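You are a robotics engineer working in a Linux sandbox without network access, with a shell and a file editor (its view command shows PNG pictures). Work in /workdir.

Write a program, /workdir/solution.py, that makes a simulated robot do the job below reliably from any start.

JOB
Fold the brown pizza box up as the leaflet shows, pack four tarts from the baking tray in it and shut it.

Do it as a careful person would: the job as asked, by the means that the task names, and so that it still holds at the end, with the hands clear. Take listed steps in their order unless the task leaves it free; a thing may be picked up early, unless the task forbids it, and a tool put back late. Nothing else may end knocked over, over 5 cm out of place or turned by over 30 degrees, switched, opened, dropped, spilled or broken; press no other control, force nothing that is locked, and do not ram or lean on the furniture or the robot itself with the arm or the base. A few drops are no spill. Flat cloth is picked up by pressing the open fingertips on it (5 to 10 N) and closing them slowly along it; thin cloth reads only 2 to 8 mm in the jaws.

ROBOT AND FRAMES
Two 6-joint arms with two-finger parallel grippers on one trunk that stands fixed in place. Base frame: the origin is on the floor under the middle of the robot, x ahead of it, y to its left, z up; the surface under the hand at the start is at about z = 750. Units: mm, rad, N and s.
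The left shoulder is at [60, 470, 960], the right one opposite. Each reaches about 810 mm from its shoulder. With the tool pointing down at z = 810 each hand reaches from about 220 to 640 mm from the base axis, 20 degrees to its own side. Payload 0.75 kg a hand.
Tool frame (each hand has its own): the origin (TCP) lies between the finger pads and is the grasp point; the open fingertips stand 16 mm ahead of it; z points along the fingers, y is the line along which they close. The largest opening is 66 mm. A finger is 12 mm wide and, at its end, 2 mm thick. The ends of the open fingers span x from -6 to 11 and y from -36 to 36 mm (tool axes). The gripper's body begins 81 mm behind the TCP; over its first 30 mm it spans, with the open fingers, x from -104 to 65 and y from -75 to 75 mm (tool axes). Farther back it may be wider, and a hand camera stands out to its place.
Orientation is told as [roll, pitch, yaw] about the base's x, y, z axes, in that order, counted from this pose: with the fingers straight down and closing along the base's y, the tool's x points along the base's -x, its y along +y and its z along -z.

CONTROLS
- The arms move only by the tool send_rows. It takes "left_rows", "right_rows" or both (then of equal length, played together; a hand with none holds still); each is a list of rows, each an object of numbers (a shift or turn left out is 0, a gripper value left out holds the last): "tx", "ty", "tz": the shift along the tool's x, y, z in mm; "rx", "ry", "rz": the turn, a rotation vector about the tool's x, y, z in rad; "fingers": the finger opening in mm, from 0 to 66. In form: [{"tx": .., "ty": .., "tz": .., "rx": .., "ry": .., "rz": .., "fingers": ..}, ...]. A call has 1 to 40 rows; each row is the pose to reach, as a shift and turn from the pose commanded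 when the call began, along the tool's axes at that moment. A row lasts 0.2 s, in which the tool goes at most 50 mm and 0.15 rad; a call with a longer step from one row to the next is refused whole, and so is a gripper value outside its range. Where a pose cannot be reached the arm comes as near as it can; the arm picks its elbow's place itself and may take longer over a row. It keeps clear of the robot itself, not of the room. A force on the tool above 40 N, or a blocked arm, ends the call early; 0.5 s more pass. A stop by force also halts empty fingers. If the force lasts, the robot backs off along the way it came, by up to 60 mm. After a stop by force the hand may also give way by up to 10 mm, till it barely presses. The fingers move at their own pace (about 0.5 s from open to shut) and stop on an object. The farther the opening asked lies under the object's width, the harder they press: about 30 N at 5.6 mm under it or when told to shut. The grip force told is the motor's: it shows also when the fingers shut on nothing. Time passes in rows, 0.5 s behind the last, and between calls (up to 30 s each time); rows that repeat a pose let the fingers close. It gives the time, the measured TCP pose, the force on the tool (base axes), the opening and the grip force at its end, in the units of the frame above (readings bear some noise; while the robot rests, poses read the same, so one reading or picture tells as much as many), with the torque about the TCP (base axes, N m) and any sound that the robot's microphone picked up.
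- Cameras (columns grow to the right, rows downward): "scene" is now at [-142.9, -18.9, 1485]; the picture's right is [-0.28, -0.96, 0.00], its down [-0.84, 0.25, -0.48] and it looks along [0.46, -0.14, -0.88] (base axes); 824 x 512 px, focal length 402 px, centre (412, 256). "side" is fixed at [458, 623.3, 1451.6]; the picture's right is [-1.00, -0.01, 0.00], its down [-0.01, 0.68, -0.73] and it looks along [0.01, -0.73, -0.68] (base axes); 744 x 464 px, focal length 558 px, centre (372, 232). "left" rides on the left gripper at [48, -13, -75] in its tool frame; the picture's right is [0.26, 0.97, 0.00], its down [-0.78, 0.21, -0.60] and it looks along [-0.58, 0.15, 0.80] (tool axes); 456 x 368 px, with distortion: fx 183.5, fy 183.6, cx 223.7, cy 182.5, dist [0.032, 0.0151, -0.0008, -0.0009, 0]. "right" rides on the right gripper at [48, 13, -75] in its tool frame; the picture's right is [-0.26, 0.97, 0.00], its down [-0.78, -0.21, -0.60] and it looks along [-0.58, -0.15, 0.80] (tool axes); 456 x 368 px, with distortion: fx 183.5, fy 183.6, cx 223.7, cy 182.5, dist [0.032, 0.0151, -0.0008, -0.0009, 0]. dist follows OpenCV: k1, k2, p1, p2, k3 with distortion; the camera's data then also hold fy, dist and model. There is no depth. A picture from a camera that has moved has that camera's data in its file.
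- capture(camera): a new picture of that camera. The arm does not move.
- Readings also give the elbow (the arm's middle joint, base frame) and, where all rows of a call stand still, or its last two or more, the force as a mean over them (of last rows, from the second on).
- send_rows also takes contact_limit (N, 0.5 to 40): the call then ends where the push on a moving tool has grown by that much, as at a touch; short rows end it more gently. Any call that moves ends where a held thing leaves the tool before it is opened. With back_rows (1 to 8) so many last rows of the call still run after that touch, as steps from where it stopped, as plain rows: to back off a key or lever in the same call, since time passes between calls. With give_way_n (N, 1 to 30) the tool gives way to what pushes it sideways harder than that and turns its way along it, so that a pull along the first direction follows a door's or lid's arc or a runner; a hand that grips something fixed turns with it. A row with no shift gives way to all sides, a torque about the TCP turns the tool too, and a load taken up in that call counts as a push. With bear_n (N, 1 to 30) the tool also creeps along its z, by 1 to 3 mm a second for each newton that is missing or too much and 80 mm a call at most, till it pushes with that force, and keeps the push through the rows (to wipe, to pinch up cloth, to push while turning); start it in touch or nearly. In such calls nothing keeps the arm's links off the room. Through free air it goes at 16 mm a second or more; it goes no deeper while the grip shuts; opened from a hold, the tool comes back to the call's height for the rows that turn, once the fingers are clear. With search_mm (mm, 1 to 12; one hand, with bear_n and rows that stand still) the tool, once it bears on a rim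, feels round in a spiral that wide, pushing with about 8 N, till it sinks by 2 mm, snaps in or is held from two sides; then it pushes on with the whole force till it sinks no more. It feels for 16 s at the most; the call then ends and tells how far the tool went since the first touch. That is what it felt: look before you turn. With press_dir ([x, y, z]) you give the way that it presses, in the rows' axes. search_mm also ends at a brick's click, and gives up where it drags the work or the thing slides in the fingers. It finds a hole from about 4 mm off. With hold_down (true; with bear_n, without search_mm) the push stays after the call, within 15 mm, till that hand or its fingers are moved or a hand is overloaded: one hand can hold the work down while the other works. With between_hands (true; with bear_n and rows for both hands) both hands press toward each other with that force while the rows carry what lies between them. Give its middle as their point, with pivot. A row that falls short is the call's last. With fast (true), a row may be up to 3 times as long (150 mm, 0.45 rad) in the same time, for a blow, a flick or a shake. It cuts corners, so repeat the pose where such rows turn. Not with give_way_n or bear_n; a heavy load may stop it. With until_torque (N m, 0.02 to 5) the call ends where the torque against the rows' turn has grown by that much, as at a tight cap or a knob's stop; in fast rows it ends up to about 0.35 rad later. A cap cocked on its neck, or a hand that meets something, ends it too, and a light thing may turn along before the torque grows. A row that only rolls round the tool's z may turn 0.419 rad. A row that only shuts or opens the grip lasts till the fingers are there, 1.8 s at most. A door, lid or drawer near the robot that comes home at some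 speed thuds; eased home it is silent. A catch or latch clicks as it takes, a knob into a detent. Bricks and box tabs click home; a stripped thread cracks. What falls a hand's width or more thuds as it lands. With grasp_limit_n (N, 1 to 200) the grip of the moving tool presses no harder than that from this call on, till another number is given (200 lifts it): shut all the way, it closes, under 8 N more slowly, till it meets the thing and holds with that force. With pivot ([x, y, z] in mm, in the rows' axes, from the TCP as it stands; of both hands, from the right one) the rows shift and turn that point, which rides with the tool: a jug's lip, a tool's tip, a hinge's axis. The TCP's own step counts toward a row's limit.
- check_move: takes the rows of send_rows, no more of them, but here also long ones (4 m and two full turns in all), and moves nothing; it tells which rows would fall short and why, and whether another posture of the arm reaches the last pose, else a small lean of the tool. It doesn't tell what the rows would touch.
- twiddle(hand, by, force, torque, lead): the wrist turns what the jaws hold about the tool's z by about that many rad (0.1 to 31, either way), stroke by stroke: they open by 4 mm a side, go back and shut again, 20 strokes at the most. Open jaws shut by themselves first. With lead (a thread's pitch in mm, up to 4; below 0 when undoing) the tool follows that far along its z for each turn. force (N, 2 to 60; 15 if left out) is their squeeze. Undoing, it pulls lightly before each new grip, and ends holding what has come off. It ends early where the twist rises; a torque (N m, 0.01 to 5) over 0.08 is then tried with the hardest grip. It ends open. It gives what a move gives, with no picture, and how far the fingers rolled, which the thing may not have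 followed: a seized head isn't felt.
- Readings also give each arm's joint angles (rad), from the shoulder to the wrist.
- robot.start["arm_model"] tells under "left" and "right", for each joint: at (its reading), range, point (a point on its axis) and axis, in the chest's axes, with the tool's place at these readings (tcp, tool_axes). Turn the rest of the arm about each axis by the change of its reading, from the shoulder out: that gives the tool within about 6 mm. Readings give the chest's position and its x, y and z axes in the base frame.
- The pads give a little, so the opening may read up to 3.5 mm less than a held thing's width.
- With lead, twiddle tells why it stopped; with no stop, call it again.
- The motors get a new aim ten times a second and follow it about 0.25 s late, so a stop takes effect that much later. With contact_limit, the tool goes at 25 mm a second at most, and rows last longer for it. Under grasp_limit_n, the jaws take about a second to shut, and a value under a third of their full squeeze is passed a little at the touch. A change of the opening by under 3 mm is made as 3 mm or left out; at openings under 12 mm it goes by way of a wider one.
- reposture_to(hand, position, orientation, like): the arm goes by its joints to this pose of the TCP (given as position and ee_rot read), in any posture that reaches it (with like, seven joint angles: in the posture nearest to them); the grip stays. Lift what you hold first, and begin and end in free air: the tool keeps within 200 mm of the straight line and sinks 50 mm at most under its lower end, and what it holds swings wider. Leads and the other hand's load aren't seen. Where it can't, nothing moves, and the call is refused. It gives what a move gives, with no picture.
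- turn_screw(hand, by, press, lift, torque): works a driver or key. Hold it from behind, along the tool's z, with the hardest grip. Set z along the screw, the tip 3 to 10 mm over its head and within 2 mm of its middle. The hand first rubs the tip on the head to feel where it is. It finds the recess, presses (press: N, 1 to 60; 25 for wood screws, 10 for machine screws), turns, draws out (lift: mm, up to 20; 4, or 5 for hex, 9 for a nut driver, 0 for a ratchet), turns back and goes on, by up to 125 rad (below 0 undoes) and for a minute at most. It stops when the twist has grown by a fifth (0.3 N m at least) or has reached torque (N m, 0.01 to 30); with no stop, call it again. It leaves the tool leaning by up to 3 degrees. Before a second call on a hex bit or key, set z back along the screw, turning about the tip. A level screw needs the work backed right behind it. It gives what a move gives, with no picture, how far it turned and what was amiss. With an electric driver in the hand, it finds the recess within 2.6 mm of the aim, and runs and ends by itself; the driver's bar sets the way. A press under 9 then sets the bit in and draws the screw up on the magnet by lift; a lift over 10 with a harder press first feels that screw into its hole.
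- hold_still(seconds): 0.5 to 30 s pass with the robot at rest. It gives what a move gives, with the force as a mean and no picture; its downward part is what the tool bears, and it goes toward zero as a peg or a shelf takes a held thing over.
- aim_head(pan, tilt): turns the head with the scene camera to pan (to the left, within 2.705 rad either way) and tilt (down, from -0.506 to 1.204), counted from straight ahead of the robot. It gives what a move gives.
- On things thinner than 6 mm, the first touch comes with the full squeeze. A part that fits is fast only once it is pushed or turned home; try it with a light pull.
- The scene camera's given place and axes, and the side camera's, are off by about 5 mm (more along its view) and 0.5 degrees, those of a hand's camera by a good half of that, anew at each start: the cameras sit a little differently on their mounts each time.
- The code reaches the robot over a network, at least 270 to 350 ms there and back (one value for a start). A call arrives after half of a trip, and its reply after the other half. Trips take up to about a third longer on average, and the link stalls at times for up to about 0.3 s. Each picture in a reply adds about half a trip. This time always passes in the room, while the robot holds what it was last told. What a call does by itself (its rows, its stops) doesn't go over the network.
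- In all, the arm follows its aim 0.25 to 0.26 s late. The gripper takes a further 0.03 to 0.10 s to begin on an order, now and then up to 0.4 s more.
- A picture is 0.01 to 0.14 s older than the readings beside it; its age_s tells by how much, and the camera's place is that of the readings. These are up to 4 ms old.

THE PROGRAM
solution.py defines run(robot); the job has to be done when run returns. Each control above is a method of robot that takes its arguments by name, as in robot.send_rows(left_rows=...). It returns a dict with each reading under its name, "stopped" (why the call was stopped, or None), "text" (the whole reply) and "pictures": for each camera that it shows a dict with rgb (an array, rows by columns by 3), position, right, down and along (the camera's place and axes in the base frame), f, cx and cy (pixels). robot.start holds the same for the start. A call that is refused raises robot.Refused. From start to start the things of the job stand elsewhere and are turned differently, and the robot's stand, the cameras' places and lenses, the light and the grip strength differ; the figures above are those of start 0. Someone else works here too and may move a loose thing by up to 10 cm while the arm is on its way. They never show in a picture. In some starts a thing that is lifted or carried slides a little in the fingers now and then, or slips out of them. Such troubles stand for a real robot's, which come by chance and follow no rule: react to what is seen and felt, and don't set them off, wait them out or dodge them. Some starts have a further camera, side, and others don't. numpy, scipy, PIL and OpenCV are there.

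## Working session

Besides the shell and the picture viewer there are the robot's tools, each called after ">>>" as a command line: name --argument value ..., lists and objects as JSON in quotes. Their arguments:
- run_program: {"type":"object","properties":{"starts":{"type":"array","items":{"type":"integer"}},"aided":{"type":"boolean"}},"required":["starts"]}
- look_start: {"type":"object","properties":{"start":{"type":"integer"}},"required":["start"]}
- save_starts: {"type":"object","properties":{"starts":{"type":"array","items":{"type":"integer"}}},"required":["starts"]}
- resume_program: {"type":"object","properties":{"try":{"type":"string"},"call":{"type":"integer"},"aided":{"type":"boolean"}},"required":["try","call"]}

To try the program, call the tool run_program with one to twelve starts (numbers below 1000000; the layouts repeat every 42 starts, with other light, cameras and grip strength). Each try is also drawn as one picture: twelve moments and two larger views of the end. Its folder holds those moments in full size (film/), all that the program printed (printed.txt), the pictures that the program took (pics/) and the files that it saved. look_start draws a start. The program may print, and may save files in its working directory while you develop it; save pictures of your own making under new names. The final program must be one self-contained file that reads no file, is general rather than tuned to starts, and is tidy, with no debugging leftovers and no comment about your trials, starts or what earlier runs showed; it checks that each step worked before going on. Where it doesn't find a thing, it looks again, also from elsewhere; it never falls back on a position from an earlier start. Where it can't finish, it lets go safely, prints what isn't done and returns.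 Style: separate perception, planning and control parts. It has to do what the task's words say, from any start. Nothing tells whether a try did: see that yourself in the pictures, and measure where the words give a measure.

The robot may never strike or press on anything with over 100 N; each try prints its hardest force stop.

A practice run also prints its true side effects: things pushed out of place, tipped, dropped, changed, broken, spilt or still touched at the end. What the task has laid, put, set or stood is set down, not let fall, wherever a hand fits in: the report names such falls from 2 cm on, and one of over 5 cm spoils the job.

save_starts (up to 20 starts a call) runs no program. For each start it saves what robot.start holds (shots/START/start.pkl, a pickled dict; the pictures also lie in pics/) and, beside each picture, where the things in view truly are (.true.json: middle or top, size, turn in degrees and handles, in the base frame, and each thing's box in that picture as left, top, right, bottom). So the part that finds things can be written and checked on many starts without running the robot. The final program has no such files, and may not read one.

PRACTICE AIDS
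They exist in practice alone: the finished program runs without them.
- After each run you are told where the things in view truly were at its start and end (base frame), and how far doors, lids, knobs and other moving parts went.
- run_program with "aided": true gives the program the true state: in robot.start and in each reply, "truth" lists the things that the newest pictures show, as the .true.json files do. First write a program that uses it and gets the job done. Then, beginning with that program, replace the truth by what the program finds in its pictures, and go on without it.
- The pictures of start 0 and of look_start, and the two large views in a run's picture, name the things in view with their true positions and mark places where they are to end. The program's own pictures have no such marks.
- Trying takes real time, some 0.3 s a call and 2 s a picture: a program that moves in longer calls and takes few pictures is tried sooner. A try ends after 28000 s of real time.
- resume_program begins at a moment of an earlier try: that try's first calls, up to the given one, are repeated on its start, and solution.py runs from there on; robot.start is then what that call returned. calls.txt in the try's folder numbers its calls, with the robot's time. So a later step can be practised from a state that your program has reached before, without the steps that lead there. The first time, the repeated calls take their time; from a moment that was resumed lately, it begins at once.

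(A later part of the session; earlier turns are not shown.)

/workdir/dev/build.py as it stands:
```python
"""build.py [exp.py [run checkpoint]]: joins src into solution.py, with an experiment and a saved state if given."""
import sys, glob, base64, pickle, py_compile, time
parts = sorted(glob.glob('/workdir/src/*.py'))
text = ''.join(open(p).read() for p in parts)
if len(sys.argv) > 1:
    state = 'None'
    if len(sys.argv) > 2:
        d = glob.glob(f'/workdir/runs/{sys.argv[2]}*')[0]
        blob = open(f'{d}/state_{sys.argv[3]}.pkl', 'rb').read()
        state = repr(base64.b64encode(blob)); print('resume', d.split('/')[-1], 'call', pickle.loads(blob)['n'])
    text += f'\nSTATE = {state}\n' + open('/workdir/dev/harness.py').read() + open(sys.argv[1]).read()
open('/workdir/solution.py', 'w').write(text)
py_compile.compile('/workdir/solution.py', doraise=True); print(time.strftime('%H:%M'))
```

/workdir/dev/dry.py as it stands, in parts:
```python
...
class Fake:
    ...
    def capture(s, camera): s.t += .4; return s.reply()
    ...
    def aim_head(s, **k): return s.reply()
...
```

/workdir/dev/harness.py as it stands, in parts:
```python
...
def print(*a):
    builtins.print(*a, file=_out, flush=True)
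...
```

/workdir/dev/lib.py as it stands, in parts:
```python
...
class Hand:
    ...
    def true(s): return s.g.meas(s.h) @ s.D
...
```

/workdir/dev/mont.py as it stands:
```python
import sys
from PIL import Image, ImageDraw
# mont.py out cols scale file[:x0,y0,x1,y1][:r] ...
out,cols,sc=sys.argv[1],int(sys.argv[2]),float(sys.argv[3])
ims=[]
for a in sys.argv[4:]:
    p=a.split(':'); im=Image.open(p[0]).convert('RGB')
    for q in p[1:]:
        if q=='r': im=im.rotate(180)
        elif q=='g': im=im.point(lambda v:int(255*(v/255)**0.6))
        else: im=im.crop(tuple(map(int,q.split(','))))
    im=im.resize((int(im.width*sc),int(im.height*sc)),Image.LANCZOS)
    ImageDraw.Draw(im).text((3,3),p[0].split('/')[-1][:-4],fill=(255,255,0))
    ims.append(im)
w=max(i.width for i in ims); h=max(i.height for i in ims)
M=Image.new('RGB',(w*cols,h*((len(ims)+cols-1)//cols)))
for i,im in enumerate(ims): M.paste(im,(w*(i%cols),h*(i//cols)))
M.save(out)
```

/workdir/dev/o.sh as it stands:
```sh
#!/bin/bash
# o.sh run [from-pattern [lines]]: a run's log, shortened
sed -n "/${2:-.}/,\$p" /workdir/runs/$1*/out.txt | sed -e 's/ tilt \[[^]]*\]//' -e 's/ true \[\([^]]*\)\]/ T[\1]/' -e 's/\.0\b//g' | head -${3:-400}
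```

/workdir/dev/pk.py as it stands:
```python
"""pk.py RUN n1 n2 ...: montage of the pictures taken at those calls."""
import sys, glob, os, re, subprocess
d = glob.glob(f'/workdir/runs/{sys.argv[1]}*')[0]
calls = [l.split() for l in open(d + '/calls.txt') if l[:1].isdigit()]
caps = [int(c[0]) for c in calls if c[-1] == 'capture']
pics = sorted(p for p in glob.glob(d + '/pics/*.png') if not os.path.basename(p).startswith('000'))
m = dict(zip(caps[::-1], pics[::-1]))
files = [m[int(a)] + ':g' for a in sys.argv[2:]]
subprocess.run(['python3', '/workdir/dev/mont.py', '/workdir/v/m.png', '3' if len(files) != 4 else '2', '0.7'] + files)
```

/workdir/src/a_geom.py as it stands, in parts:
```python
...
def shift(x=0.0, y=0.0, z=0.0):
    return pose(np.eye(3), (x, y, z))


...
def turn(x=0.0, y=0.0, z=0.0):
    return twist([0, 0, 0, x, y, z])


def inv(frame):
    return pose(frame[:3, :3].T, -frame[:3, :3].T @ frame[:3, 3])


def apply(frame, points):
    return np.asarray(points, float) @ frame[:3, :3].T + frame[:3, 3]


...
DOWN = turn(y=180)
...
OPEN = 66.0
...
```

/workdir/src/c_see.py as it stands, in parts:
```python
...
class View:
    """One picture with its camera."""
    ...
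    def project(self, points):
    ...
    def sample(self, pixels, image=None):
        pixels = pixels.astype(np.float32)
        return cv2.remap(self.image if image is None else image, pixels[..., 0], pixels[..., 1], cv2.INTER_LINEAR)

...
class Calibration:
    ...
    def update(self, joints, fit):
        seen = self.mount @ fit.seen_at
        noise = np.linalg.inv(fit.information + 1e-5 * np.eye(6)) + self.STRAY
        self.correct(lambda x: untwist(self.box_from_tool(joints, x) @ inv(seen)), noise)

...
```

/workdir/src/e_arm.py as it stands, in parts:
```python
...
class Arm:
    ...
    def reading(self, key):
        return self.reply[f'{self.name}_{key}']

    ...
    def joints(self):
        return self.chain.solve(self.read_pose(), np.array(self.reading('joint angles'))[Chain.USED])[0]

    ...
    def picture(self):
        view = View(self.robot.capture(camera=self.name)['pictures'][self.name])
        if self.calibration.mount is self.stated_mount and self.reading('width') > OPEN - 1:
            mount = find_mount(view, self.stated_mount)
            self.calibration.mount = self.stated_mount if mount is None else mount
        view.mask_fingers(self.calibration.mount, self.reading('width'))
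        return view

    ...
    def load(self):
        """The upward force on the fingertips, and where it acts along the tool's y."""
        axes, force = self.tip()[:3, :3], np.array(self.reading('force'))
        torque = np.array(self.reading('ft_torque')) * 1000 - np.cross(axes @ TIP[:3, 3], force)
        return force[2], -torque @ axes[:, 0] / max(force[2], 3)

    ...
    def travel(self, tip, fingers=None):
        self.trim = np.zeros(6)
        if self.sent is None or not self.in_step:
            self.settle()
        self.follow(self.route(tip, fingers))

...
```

```bash
cd /workdir && dev/o.sh 053; python3 dev/pk.py 053 590 592 594 601 603 611
```

```text
586 look 144/0 box [388.2 -205.4 750.3 -0.7] T[381 -205 -1] back=90(90) lid=70(70)
z 79.03907244847196
588 peek back lid flap fw nw [381 -205 -1] back=90 fw=89 flap=54 lid=70 nw=90
589 horn t1198 tip [-0.1 94.3 70.5] err [-0.1 2.3 -3.6] rot [0.5 0.3 0.1] F [-4.1 7.2 -1.2] w 0 g 23.5
590 peek back lid flap fw nw [381 -205 -1] back=90 fw=89 flap=72 lid=69 nw=90
591 horn t1200 tip [0.2 81.3 64.4] err [0.2 2.3 -3.7] rot [0.4 -0.1 0.2] F [-3.4 8.6 -1.5] w 0 g 23.4
592 peek back lid flap fw nw [381 -205 -1] back=90 fw=89 flap=94 lid=69 nw=90
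593 horn t1202 tip [-2.1 76.2 56.6] err [-2.1 -0.9 1.6] rot [-0.1 0.1 0] F [-1.8 4.5 1.8] w 0 g 23.8
594 peek back lid flap fw nw [380 -207 0] back=88 fw=89 flap=96 lid=73 nw=89
595 peek back lid flap fw nw [380 -207 0] back=88 fw=89 flap=96 lid=73 nw=89
saved horn 595
596 down t1205 tip [0.6 -65.2 49.8] err [0.6 -0.3 2.8] rot [0.4 0 -0.3] F [-3 -3.5 6.7] w 66 g 0
597 peek back lid flap fw nw [381 -207 0] back=90 fw=89 flap=98 lid=73 nw=89
598 down t1207 tip [1.3 -66.3 50.8] err [1.3 -1.4 5.8] rot [0.4 -0.4 -0.1] F [-6 -7.6 16.1] w 66 g 0
599 peek back lid flap fw nw [381 -207 0] back=90 fw=89 flap=98 lid=73 nw=89
600 down t1209 tip [1.1 -67.4 45.7] err [1.1 -2.3 1.7] rot [-0.3 -0.2 -0] F [-0.8 -1.9 5.3] w 66 g 0
601 peek back lid flap fw nw [381 -207 0] back=88 fw=89 flap=99 lid=82 nw=89
saved tucked 601
603 peek back lid flap fw nw [381 -206 0] back=87 fw=89 flap=91 lid=85 nw=89
604 press t1213 tip [0.5 -66.4 43.1] err [0.5 -1.1 1] rot [-0.1 -0.1 -0.2] F [-1.1 -1.6 2.9] w 66 g 0
605 peek back lid flap fw nw [381 -205 0] back=87 fw=89 flap=90 lid=88 nw=89
606 press t1216 tip [0.1 -66.7 40.2] err [0.1 -1 0.1] rot [0.2 -0 -0.4] F [-1.2 -1.2 3.4] w 66 g 0
607 peek back lid flap fw nw [380 -205 0] back=87 fw=89 flap=87 lid=93 nw=89
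608 press t1218 tip [-0 -66.6 39.2] err [-0 -0.8 -0.9] rot [-0 -0.1 -0.4] F [0.8 -0.2 3.8] w 66 g 0
609 peek back lid flap fw nw [380 -205 0] back=87 fw=89 flap=86 lid=94 nw=89
saved home 609
611 peek back lid flap fw nw [379 -206 0] back=88 fw=89 flap=86 lid=94 nw=89
613 peek back lid flap fw nw [379 -206 0] back=88 fw=89 flap=86 lid=94 nw=89
615 peek back lid flap fw nw [379 -206 0] back=88 fw=89 flap=86 lid=94 nw=89
617 peek back lid flap fw nw [379 -206 0] back=88 fw=89 flap=86 lid=94 nw=89
saved end 617
real 49 s
```

View /workdir/runs/053_start0/film.png

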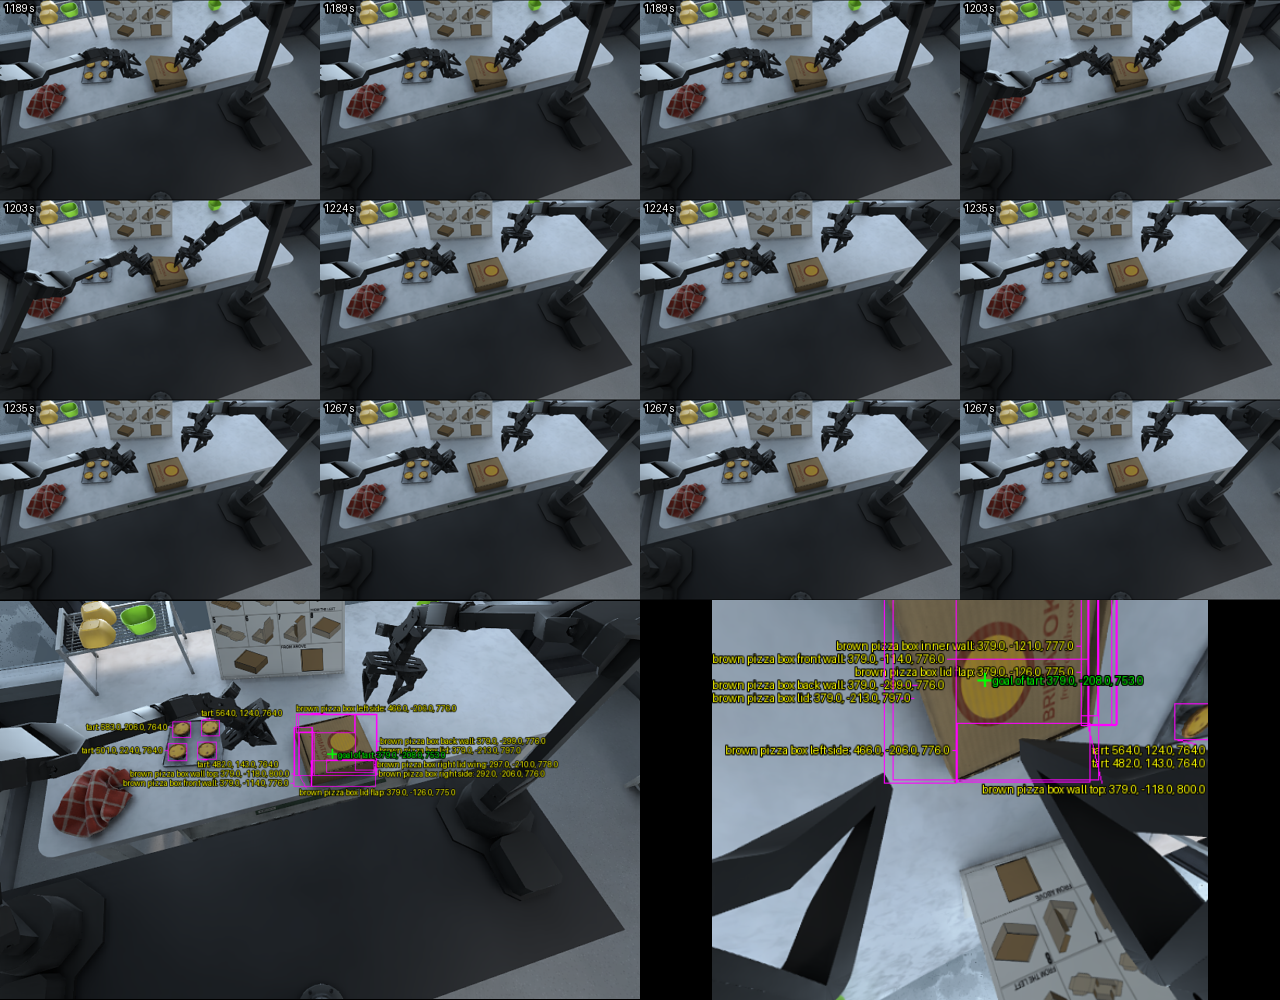

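```bash
cd /workdir && cp dev/x2.py dev/x2_lid_ok.py && cat dev/x1.py; echo ------; sed -n '/^def exp/,$p' runs/035_start0/solution.py; echo ------; cat runs/035_start0/out.txt | cut -c1-200; echo -----; cat runs/033_start0/out.txt | cut -c1-170 | head -60; sed -n '/^def exp/,$p' runs/033_start0/solution.py
```

```text
def exp(j):
    R = j.right
    j.find_box(); print('found', f1([*j.box[:2, 3], heading(j.box)]))
    j.survey(); print('mount', f1(R.calibration.mount[:3, 3] - R.stated_mount[:3, 3]))
    print('cal', f1(R.calibration.state), f1(np.sqrt(np.diag(R.calibration.doubt))))
    for _ in range(2):
        away = j.box[:2, 3] - R.chain.shoulder[:2]
        if np.linalg.norm(away) < 480: break
        j.drag(np.array([0, math.sqrt(max(460 ** 2 - away[0] ** 2, 150 ** 2)) - away[1]]) * 1.1)
    j.save('cal')
    j.crease('near side', WALL, 0, 80, 148); j.save('near')
    x = np.clip(j.box[0, 3], 390, 430)
    j.carry(shift(x, -280 - (x - 390), 750)); j.save('moved')
    j.crease('far side', WALL, 1, 80, 148); j.save('sides')
------
def exp(j):
    names = 'front top inner ffe nfe ns fs'; arm = j.left
    print([k for k in j.robot.start])
    j.shape = j.shape.guessing({'front': 90, 'top': 60, 'inner': 120, 'near side': 88, 'far side': 88}, 2.0)
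    right_box = j.box
    grip = j.right.tip()
    j.right.follow([Step(grip, 0.0, downward(f)) for f in (4, 8, 8, 8)], grasp_limit_n=7); j.tell('eased'); j.peek(names)
    arm.command_absolutely(arm.sent)
    j.look(arm=arm)
    def spot(rise): return j.box @ shift(-55, 75, 49 + rise) @ turn(x=-40) @ DOWN
    arm.travel(spot(35), 0.0)
    arm.follow([Step(spot(r)) for r in (20, 12, 10, 10)]); arm.true_up(); j.tell('near', arm=arm)
    arm.follow([Step(spot(r)) for r in (5, 2)])
    j.right.follow([Step(grip, 0.0, downward(f)) for f in (11, 14, 14)]); j.tell('right')
    for f in (5, 10, 14, 18, 22, 26):
        arm.follow([Step(spot(0), None, downward(f))] * 3); j.tell('press', arm=arm); j.peek(names)
        if arm.clicked: break
    j.peek(names, 'left'); j.save('ridge')
    arm.follow([Step(spot(0), None, downward(f)) for f in (10, 0)] + [Step(spot(r)) for r in (10, 30, 60, 90)]); j.peek(names)
    now = j.right.tip()
    j.right.follow([Step(now, 0.0)] * 2 + [Step(now, 30.0)] * 2); j.peek(names)
    j.right.follow([Step(shift(z=r) @ now, 40.0) for r in (20, 50, 80)])
    j.box = right_box
    j.overview([{'front': 90, 'top': 85, 'inner': 95}]); j.peek(names); j.save('front')
------
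['stopped', 'text', 'time', 'left_position', 'left_ee_rot', 'left_force', 'left_ft_torque', 'left_width', 'left_grasp_force', 'left_joint angles', 'left_elbow', 'right_position', 'right_ee_rot', 'righ
381 eased t786 tip [54.8 88.5 23.6] err [-1.7 0.7 -3.8] rot [-0.1 0.4 -0.5] F [0.6 -0.3 3.7] w 8.7 g 6.1
382 peek front top inner ffe nfe ns fs [386.0 -204.0 0.0] fs=88 front=90 inner=119 ns=88 top=60
384 look 235/14 box [391.3 -204.4 750.0 -0.3] T[386.0 -204.0 0.0] 
386 near t791 tip [-56.8 76.9 57.2] err [-1.8 1.9 -1.8] rot [0.4 0.1 -0.2] F [-0.3 1.4 2.3] w 0.0 g 23.9
388 right t794 tip [60.5 82.2 23.6] err [-1.6 0.7 -4.2] rot [0.0 0.4 -0.5] F [-1.6 -1.1 9.8] w 8.7 g 5.8
389 press t795 tip [-55.2 74.0 49.5] err [-0.2 -1.0 0.5] rot [-0.1 -0.2 -0.0] F [-3.7 5.0 8.1] w 0.0 g 23.3
390 peek front top inner ffe nfe ns fs [386.0 -204.0 0.0] fs=88 front=90 inner=118 ns=88 top=62
391 press t798 tip [-55.2 74.1 49.3] err [-0.2 -0.9 0.3] rot [-0.1 -0.2 -0.1] F [1.0 -0.5 9.6] w 0.0 g 23.0
392 peek front top inner ffe nfe ns fs [386.0 -204.0 0.0] fs=88 front=90 inner=116 ns=88 top=64
393 press t800 tip [-55.2 74.2 49.0] err [-0.2 -0.8 0.0] rot [-0.3 -0.2 -0.3] F [1.5 -2.5 15.8] w 0.0 g 23.3
394 peek front top inner ffe nfe ns fs [386.0 -204.0 0.0] fs=88 front=90 inner=112 ns=88 top=68
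395 press t802 tip [-55.3 74.7 48.2] err [-0.3 -0.3 -0.8] rot [0.0 -0.2 -0.2] F [3.2 -5.3 20.2] w 0.0 g 23.6
396 peek front top inner ffe nfe ns fs [386.0 -204.0 0.0] fs=89 front=90 inner=104 ns=89 top=76
   HEARD 397 heard: click, click
397 press t804 tip [-55.2 75.0 47.1] err [-0.2 0.0 -1.9] rot [-0.0 -0.2 -0.1] F [3.2 -5.1 27.4] w 0.0 g 23.5
398 peek front top inner ffe nfe ns fs [386.0 -204.0 0.0] fs=89 front=90 inner=98 ns=89 top=82
399 peek front top inner ffe nfe ns fs [385.0 -204.0 0.0] fs=89 front=90 inner=98 nfe=90 ns=89 top=83
saved ridge 399
401 peek front top inner ffe nfe ns fs [385.0 -204.0 -1.0] fs=89 front=90 inner=97 nfe=90 ns=89 top=84
403 peek front top inner ffe nfe ns fs [385.0 -204.0 -1.0] fs=89 front=89 inner=97 nfe=90 ns=89 top=82
406 look 190/15 box [393.1 -212.1 750.1 -0.9] T[385.0 -204.0 -1.0] top=86(82) inner=95(97) nfe=84(90) ffe=84(90)
407 peek front top inner ffe nfe ns fs [385.0 -204.0 -1.0] fs=89 front=89 inner=97 nfe=90 ns=89 top=82
saved front 407
saved end 407
real 32 s
-----
338 look 105/23 box [402.1 -449.7 750.2 6.6] T[397.0 -439.0 8.0] 
342 look 160/20 box [397.2 -212.1 750.3 -0.3] T[389.0 -203.0 0.0] 
saved station 342
345 look 228/8 box [395.9 -205.0 750.0 0.7] T[389.0 -203.0 0.0] 
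347 look 227/18 box [389.6 -204.9 751.0 -0.6] T[389.0 -203.0 0.0] 
349 look 201/5 box [389.5 -204.8 750.9 -0.7] T[389.0 -203.0 0.0] 
351 look 246/13 box [390.4 -204.0 750.9 -0.3] T[389.0 -203.0 0.0] top=25(33) inner=67(59)
353 look 99/9 box [396.8 -210.8 750.2 -0.3] T[389.0 -203.0 0.0] 
356 held t752 tip [-0.7 -45.6 3.0] err [-0.7 -0.6 0.2] rot [0.0 -0.1 0.1] F [1.1 1.9 16.5] w 0.0 g 23.4
saved held 356
357 look 179/41 box [390.7 -204.6 749.6 -0.4] T[389.0 -203.0 0.0] 
359 raised t758 tip [-56.8 66.8 53.6] err [1.2 0.7 -0.2] rot [-0.5 0.3 0.2] F [-3.5 10.0 2.2] w 66.0 g 0.0
360 peek front top inner ffe nfe ns fs [389.0 -203.0 0.0] ffe=96 fs=79 front=87 inner=63 nfe=89 ns=80 top=30
360 raised t758 tip [-56.8 66.8 53.6] err [1.2 0.7 -0.2] rot [-0.5 0.3 0.2] F [-3.5 10.0 2.2] w 66.0 g 0.0
361 peek front top inner ffe nfe ns fs [389.0 -203.0 0.0] ffe=96 fs=79 front=87 inner=63 nfe=89 ns=80 top=30
saved upright 361
362 turn t762 tip [-56.9 76.7 39.1] err [1.1 -4.7 13.0] rot [-1.2 0.2 -0.0] F [-2.1 5.4 19.2] w 31.5 g 11.2
363 peek front top inner ffe nfe ns fs [389.0 -205.0 1.0] ffe=91 fs=82 front=90 inner=95 nfe=91 ns=82 top=20
saved turned 363
364 hook t765 tip [-56.3 79.5 37.7] err [0.5 2.8 -1.5] rot [0.3 0.7 -0.1] F [-3.3 7.7 -0.3] w 25.5 g 22.6
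365 peek front top inner ffe nfe ns fs [389.0 -205.0 1.0] ffe=89 fs=83 front=89 inner=104 nfe=89 ns=83 top=23
367 peek front top inner ffe nfe ns fs [389.0 -208.0 0.0] ffe=89 fs=84 front=89 inner=104 nfe=89 ns=84 top=29
saved hooked 367
368 above t771 tip [55.2 73.5 94.4] err [-0.7 0.5 -0.6] rot [-0.3 0.1 0.2] F [-4.5 -3.4 -0.2] w 54.0 g 0.0
369 peek front top inner ffe nfe ns fs [390.0 -210.0 0.0] ffe=89 fs=85 front=89 inner=104 nfe=89 ns=85 top=33
370 peek front top inner ffe nfe ns fs [390.0 -210.0 0.0] fs=85 front=89 inner=104 nfe=89 ns=85 top=33
every row is in reach
372 astride t774 tip [56.0 72.0 28.3] err [0.0 -1.0 0.3] rot [-0.2 -0.2 0.5] F [0.5 -0.2 2.3] w 54.0 g 0.0
373 peek front top inner ffe nfe ns fs [390.0 -210.0 0.0] fs=85 front=88 inner=103 nfe=89 ns=85 top=34
374 peek front top inner ffe nfe ns fs [390.0 -210.0 0.0] fs=85 front=88 inner=103 nfe=89 ns=85 top=34
saved astride 374
   STOP stopped in row 8 (left hand): the held thing left the tool; the commanded pose is now the  [-1.3, 0.1, -0.5]
   resync None [-1.8, -1.9, 0.4] [-0.3 -6.2 -7.5]
377 pinched t781 tip [56.5 87.8 27.4] err [0.5 -0.2 -0.6] rot [0.2 0.2 -0.2] F [0.9 -0.1 0.5] w 10.2 g 9.8
378 peek front top inner ffe nfe ns fs [393.0 -207.0 3.0] fs=88 front=90 inner=121 nfe=90 ns=88 top=55
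379 alone t781 tip [56.5 87.8 27.4] err [0.5 -0.2 -0.6] rot [0.2 0.2 -0.2] F [0.9 -0.1 0.5] w 10.2 g 9.8
380 peek front top inner ffe nfe ns fs [387.0 -204.0 0.0] fs=88 front=90 inner=120 nfe=90 ns=88 top=59
saved pinched 380
381 press t786 tip [54.9 87.9 23.2] err [-1.1 -0.1 -4.8] rot [-0.1 0.2 -0.6] F [1.3 0.9 5.7] w 8.4 g 9.6
382 peek front top inner ffe nfe ns fs [386.0 -205.0 0.0] fs=88 front=90 inner=120 nfe=90 ns=88 top=60
383 press t788 tip [54.9 88.0 22.5] err [-1.1 0.0 -3.5] rot [-0.1 0.2 -0.7] F [-0.9 -1.6 13.3] w 8.7 g 10.0
384 peek front top inner ffe nfe ns fs [386.0 -205.0 0.0] fs=88 front=90 inner=119 nfe=90 ns=88 top=61
385 press t790 tip [54.2 87.1 14.1] err [-1.8 -0.9 -8.9] rot [-0.5 0.2 -0.6] F [0.4 0.1 18.8] w 8.7 g 10.3
386 peek front top inner ffe nfe ns fs [386.0 -206.0 0.0] fs=88 front=90 inner=119 nfe=90 ns=88 top=61
387 press t792 tip [53.6 87.0 12.4] err [-2.4 -0.9 -7.6] rot [-0.4 0.1 -0.9] F [3.2 2.3 27.9] w 8.7 g 10.2
388 peek front top inner ffe nfe ns fs [386.0 -206.0 0.0] fs=88 front=90 inner=119 nfe=90 ns=88 top=61
saved pressed 388
389 open t794 tip [52.6 87.8 12.6] err [-3.4 -0.2 -7.4] rot [0.0 0.6 -0.7] F [-1.3 -1.1 -0.2] w 30.0 g 0.8
390 peek front top inner ffe nfe ns fs [387.0 -196.0 0.0] fs=88 front=88 inner=104 nfe=89 ns=88 top=50
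saved front 390
saved end 390
real 93 s
def exp(j):
    j.carry(shift(395, -208, TABLE)); j.save('station'); j.roll_over(); j.save('front')
```

```bash
cd /workdir && python3 - <<'E'
import json,glob,pickle,numpy as np
for s in range(20):
    T={}
    for f in glob.glob(f'shots/{s}/pics/*.true.json'):
        for t in json.load(open(f))['things']:
            T.setdefault(t['name'],{})[tuple(np.round(t['centre']))]=t
    st=pickle.load(open(f'shots/{s}/start.pkl','rb'))
    def one(n):
        if n not in T: return '-'
        t=list(T[n].values())[0]; return '%4.0f %4.0f %4.0f'%(t['centre'][0],t['centre'][1],t.get('yaw',0))
    others=[n for n in T if not n.startswith('brown') and n not in('tart','baking tray')]
    print(s,'box',one('brown pizza box'),'| tray',one('baking tray'),'| n',len(T.get('tart',[])),'| head',np.round(st['head pan, tilt'],2),list(st['pictures']) if 'side' in st['pictures'] else '', [(n,one(n)) for n in others])
E
python3 -c "
import json;print([t for t in json.load(open('/workdir/shots/0/pics/000_scene.true.json'))['things'] if t['name'] in ('tart','baking tray','brown pizza box inside')][:3])"; ls shots/0/pics
```

```text
[{'name': 'tart', 'centre': [501.0, 224.0, 764.0], 'size': [51.0, 51.0, 20.0], 'yaw': 87.0, 'tilt': 0, 'foot_top_z': [754.0, 774.0], 'box': [216, 183, 240, 205]}, {'name': 'brown pizza box inside', 'top': [438.0, -150.0, 753.0], 'size': [146.0, 146.0], 'yaw': 156.0}, {'name': 'tart', 'centre': [564.0, 124.0, 764.0], 'size': [51.0, 51.0, 20.0], 'yaw': 37.0, 'tilt': 0, 'foot_top_z': [754.0, 774.0], 'box': [259, 153, 282, 173]}]
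000_left.json
000_left.png
000_left.true.json
000_right.json
000_right.png
000_right.true.json
000_scene.json
000_scene.png
000_scene.true.json
000_side.json
000_side.png
000_side.true.jsonTraceback (most recent call last):
  File "<stdin>", line 6, in <module>
KeyError: 'centre'
```

```bash
cd /workdir && python3 - <<'E'
import json,glob,pickle,numpy as np
for s in range(20):
    T={}
    for f in glob.glob(f'shots/{s}/pics/*.true.json'):
        for t in json.load(open(f))['things']:
            if 'centre' in t: T.setdefault(t['name'],{})[tuple(np.round(t['centre']))]=t
    st=pickle.load(open(f'shots/{s}/start.pkl','rb'))
    def one(n):
        if n not in T: return '-'
        t=list(T[n].values())[0]; return '%4.0f %4.0f %4.0f'%(t['centre'][0],t['centre'][1],t.get('yaw',0))
    others=[n for n in T if not n.startswith('brown') and n not in('tart','baking tray')]
    print(s,'box',one('brown pizza box'),'| tray',one('baking tray'),'| n',len(T.get('tart',[])),'| head',np.round(st['head pan, tilt'],2), [(n[:9],one(n)) for n in others])
E
python3 dev/mont.py v/m.png 4 0.42 $(for s in 1 2 3 5 6 7 9 11 12 14 16 18; do echo shots/$s/pics/000_scene.png:g; done)
```

```text
0 box  438 -149  156 | tray  532  174  -13 | n 4 | head [-0.29  1.07] [('red towel', ' 416  440    0')]
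1 box  333 -138  173 | tray  447  225   -6 | n 4 | head [0.04 1.14] []
2 box  375 -146  164 | tray  424  236   10 | n 4 | head [0.21 0.98] []
3 box  511 -267  166 | tray  565  100 -125 | n 4 | head [0.02 0.71] [('red towel', ' 416  440    0')]
4 box  426 -236  158 | tray  411   84  136 | n 4 | head [-0.3   0.88] []
5 box  415 -205  157 | tray  473   84   84 | n 4 | head [-0.35  0.84] []
6 box  366 -313  168 | tray  352   10   92 | n 4 | head [-0.29  0.83] []
7 box  450 -150  143 | tray  410  133 -178 | n 4 | head [-0.02  0.82] []
8 box  371 -208  170 | tray  442  228  158 | n 4 | head [0.02 0.95] []
9 box  323 -152 -171 | tray  436  146   16 | n 4 | head [0.26 1.13] []
10 box  418 -247 -162 | tray  536   68   99 | n 4 | head [0.   0.98] []
11 box  421 -241  148 | tray  543  151  -86 | n 4 | head [0.06 0.95] []
12 box  434 -283  175 | tray  353   53 -112 | n 4 | head [-0.47  0.89] []
13 box  357 -168  160 | tray  431  132 -109 | n 4 | head [-0.34  1.06] []
14 box  409 -345 -152 | tray  379   46   38 | n 4 | head [-0.3   0.93] [('red towel', ' 366  340    0')]
15 box  439 -242  161 | tray  479   66  -43 | n 4 | head [0.07 1.07] []
16 box  392 -313 -171 | tray  420   53   87 | n 4 | head [0.09 0.92] []
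17 box  392 -259 -171 | tray  431   62  180 | n 4 | head [-0.47  0.92] []
18 box  503 -144 -171 | tray - | n 4 | head [0.03 0.7 ] [('red towel', ' 466  490    0')]
19 box  364 -155  165 | tray  491  215  -70 | n 4 | head [0.08 0.78] [('red towel', ' 366  490    0')]
```

View /workdir/v/m.png

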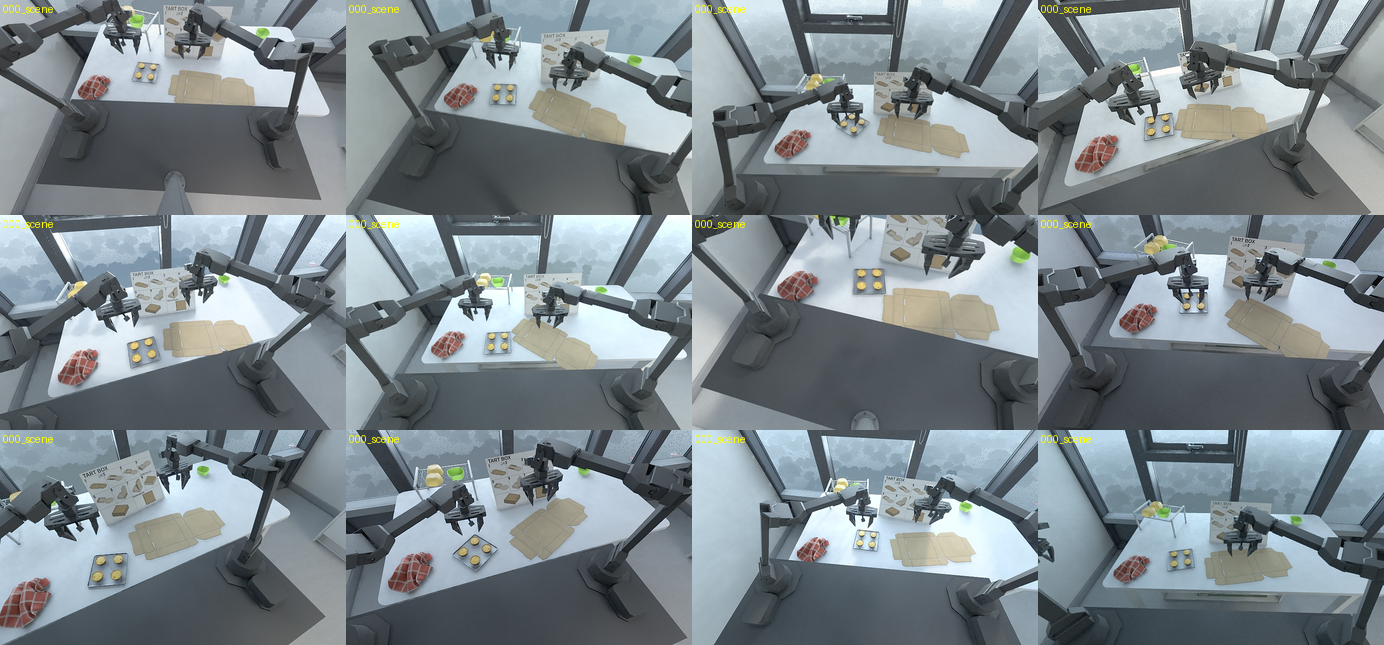

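```bash
cd /workdir && cat > dev/t17.py <<'E'
import pickle, glob, numpy as np, cv2, sys
g={}; exec(''.join(open(p).read() for p in sorted(glob.glob('/workdir/src/[abc]*.py'))),g); globals().update(g)
ims=[]
for s in range(20):
    st=pickle.load(open(f'shots/{s}/start.pkl','rb')); v=View(st['pictures']['scene'])
    X,Y=np.mgrid[760:140:-4,360:-800:-4]; P=np.dstack([X,Y,np.full(X.shape,750)]).astype(float)
    im=v.sample(v.project(apply(inv(v.frame),P))); im=(255*(im/255)**.7).astype(np.uint8).copy()
    for x in range(200,760,100): im[(760-x)//4,::3]=(255,0,0)
    for y in range(-600,300,200): im[::3,(360-y)//4]=(0,0,255)
    cv2.putText(im,str(s),(3,14),0,.5,(255,255,0)); ims.append(im)
M=np.vstack([np.hstack(ims[i:i+4]) for i in range(0,20,4)]); cv2.imwrite('v/m.png',M[...,::-1]); print(M.shape)
E
python3 dev/t17.py
```

```text
(775, 1160, 3)
```

View /workdir/v/m.png

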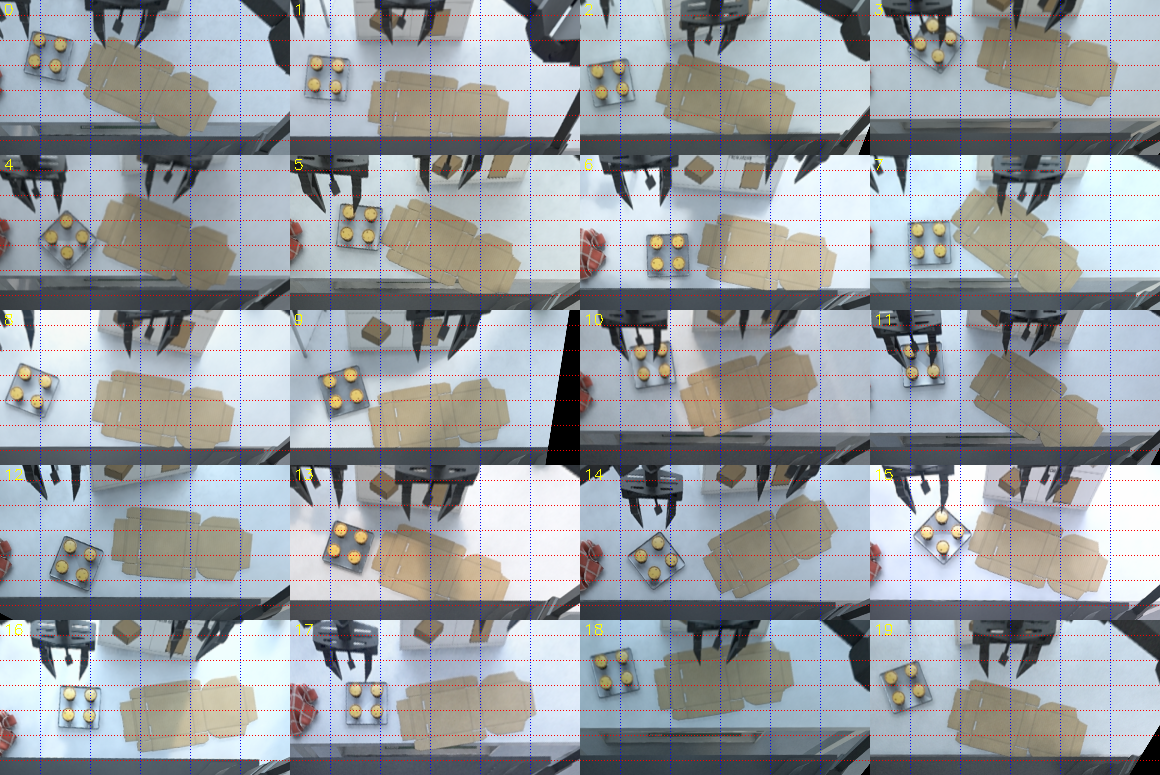

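```bash
cd /workdir && cat > dev/x3.py <<'E'
def exp(j):
    L, R = j.left, j.right; log = []
    def shot(cam, arm=None):
        r = j.robot.capture(camera=cam); log.append(dict(cam=cam, pic=r['pictures'][cam], truth=[t for t in j.robot.truth if t['name'] == 'tart'], w=L.reading('width'), joints=L.joints()))
        return [np.array(t['centre']) for t in j.robot.truth if t['name'] == 'tart']
    j.robot.aim_head(pan=0.0, tilt=0.92)
    L.travel(shift(300, 420, 980) @ turn(z=-15) @ DOWN, OPEN); R.travel(shift(280, -580, 1000) @ turn(z=-20) @ DOWN, OPEN)
    T = shot('scene'); print(len(T), 'tarts')
    t = min(T, key=lambda p: np.linalg.norm((p - L.chain.shoulder)[:2]))
    b = math.degrees(math.atan2(*(t - L.chain.shoulder)[1::-1]))
    for h, lean in ((130, 0), (70, 0), (70, 25), (40, 25), (40, 0)):
        L.travel(shift(t[0], t[1], 760 + h) @ turn(z=b) @ turn(y=-lean) @ DOWN, OPEN); L.picture(); shot('left')
    pickle.dump(log, open('tarts.pkl', 'wb'))
E
python3 dev/build.py dev/x3.py && python3 dev/dry.py 0 v | tail -5
```

```text
23:15
16 tarts
saved end 21
real 0 s
sim time 22.499999999999975
```

```bash
cd /workdir && ls && ls src dev && wc -l src/*.py dev/*.py && cat dev/x3.py
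```

```text
__pycache__
dev
pics
runs
shots
solution.py
src
start0
v
dev:
armmodel.py
build.py
dry.py
e1.py
e2.py
e3.py
e4.py
e5.py
e6.py
e7.py
e8.py
e9.py
harness.py
kin.py
lib.py
mk.sh
model0.py
mont.py
mv.py
o.sh
off.py
pk.py
summ.py
t.py
t1.py
t10.py
t11.py
t12.py
t13.py
t14.py
t15.py
t16.py
t17.py
t2.py
t3.py
t4.py
t5.py
t6.py
t7.py
t8.py
t9.py
util.py
vis.py
x1.py
x2.py
x2_lid_ok.py
x3.py

src:
a_geom.py
b_box.py
c_see.py
d_plan.py
e_arm.py
f_job.py
   138 src/a_geom.py
    89 src/b_box.py
   313 src/c_see.py
   232 src/d_plan.py
   214 src/e_arm.py
   281 src/f_job.py
     1 dev/armmodel.py
    13 dev/build.py
    47 dev/dry.py
    21 dev/e1.py
    15 dev/e2.py
    11 dev/e3.py
    21 dev/e4.py
    16 dev/e5.py
    18 dev/e6.py
    14 dev/e7.py
    12 dev/e8.py
    21 dev/e9.py
    92 dev/harness.py
    27 dev/kin.py
   149 dev/lib.py
     3 dev/model0.py
    18 dev/mont.py
     5 dev/mv.py
    41 dev/off.py
     9 dev/pk.py
    12 dev/summ.py
    11 dev/t.py
    16 dev/t1.py
    10 dev/t10.py
    13 dev/t11.py
    13 dev/t12.py
    10 dev/t13.py
     6 dev/t14.py
    13 dev/t15.py
    14 dev/t16.py
    11 dev/t17.py
    13 dev/t2.py
    36 dev/t3.py
    13 dev/t4.py
     6 dev/t5.py
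    24 dev/t6.py
    39 dev/t7.py
    27 dev/t8.py
    10 dev/t9.py
    35 dev/util.py
   161 dev/vis.py
    14 dev/x1.py
   126 dev/x2.py
   126 dev/x2_lid_ok.py
    13 dev/x3.py
  2593 total
def exp(j):
    L, R = j.left, j.right; log = []
    def shot(cam, arm=None):
        r = j.robot.capture(camera=cam); log.append(dict(cam=cam, pic=r['pictures'][cam], truth=[t for t in j.robot.truth if t['name'] == 'tart'], w=L.reading('width'), joints=L.joints()))
        return [np.array(t['centre']) for t in j.robot.truth if t['name'] == 'tart']
    j.robot.aim_head(pan=0.0, tilt=0.92)
    L.travel(shift(300, 420, 980) @ turn(z=-15) @ DOWN, OPEN); R.travel(shift(280, -580, 1000) @ turn(z=-20) @ DOWN, OPEN)
    T = shot('scene'); print(len(T), 'tarts')
    t = min(T, key=lambda p: np.linalg.norm((p - L.chain.shoulder)[:2]))
    b = math.degrees(math.atan2(*(t - L.chain.shoulder)[1::-1]))
    for h, lean in ((130, 0), (70, 0), (70, 25), (40, 25), (40, 0)):
        L.travel(shift(t[0], t[1], 760 + h) @ turn(z=b) @ turn(y=-lean) @ DOWN, OPEN); L.picture(); shot('left')
    pickle.dump(log, open('tarts.pkl', 'wb'))
```

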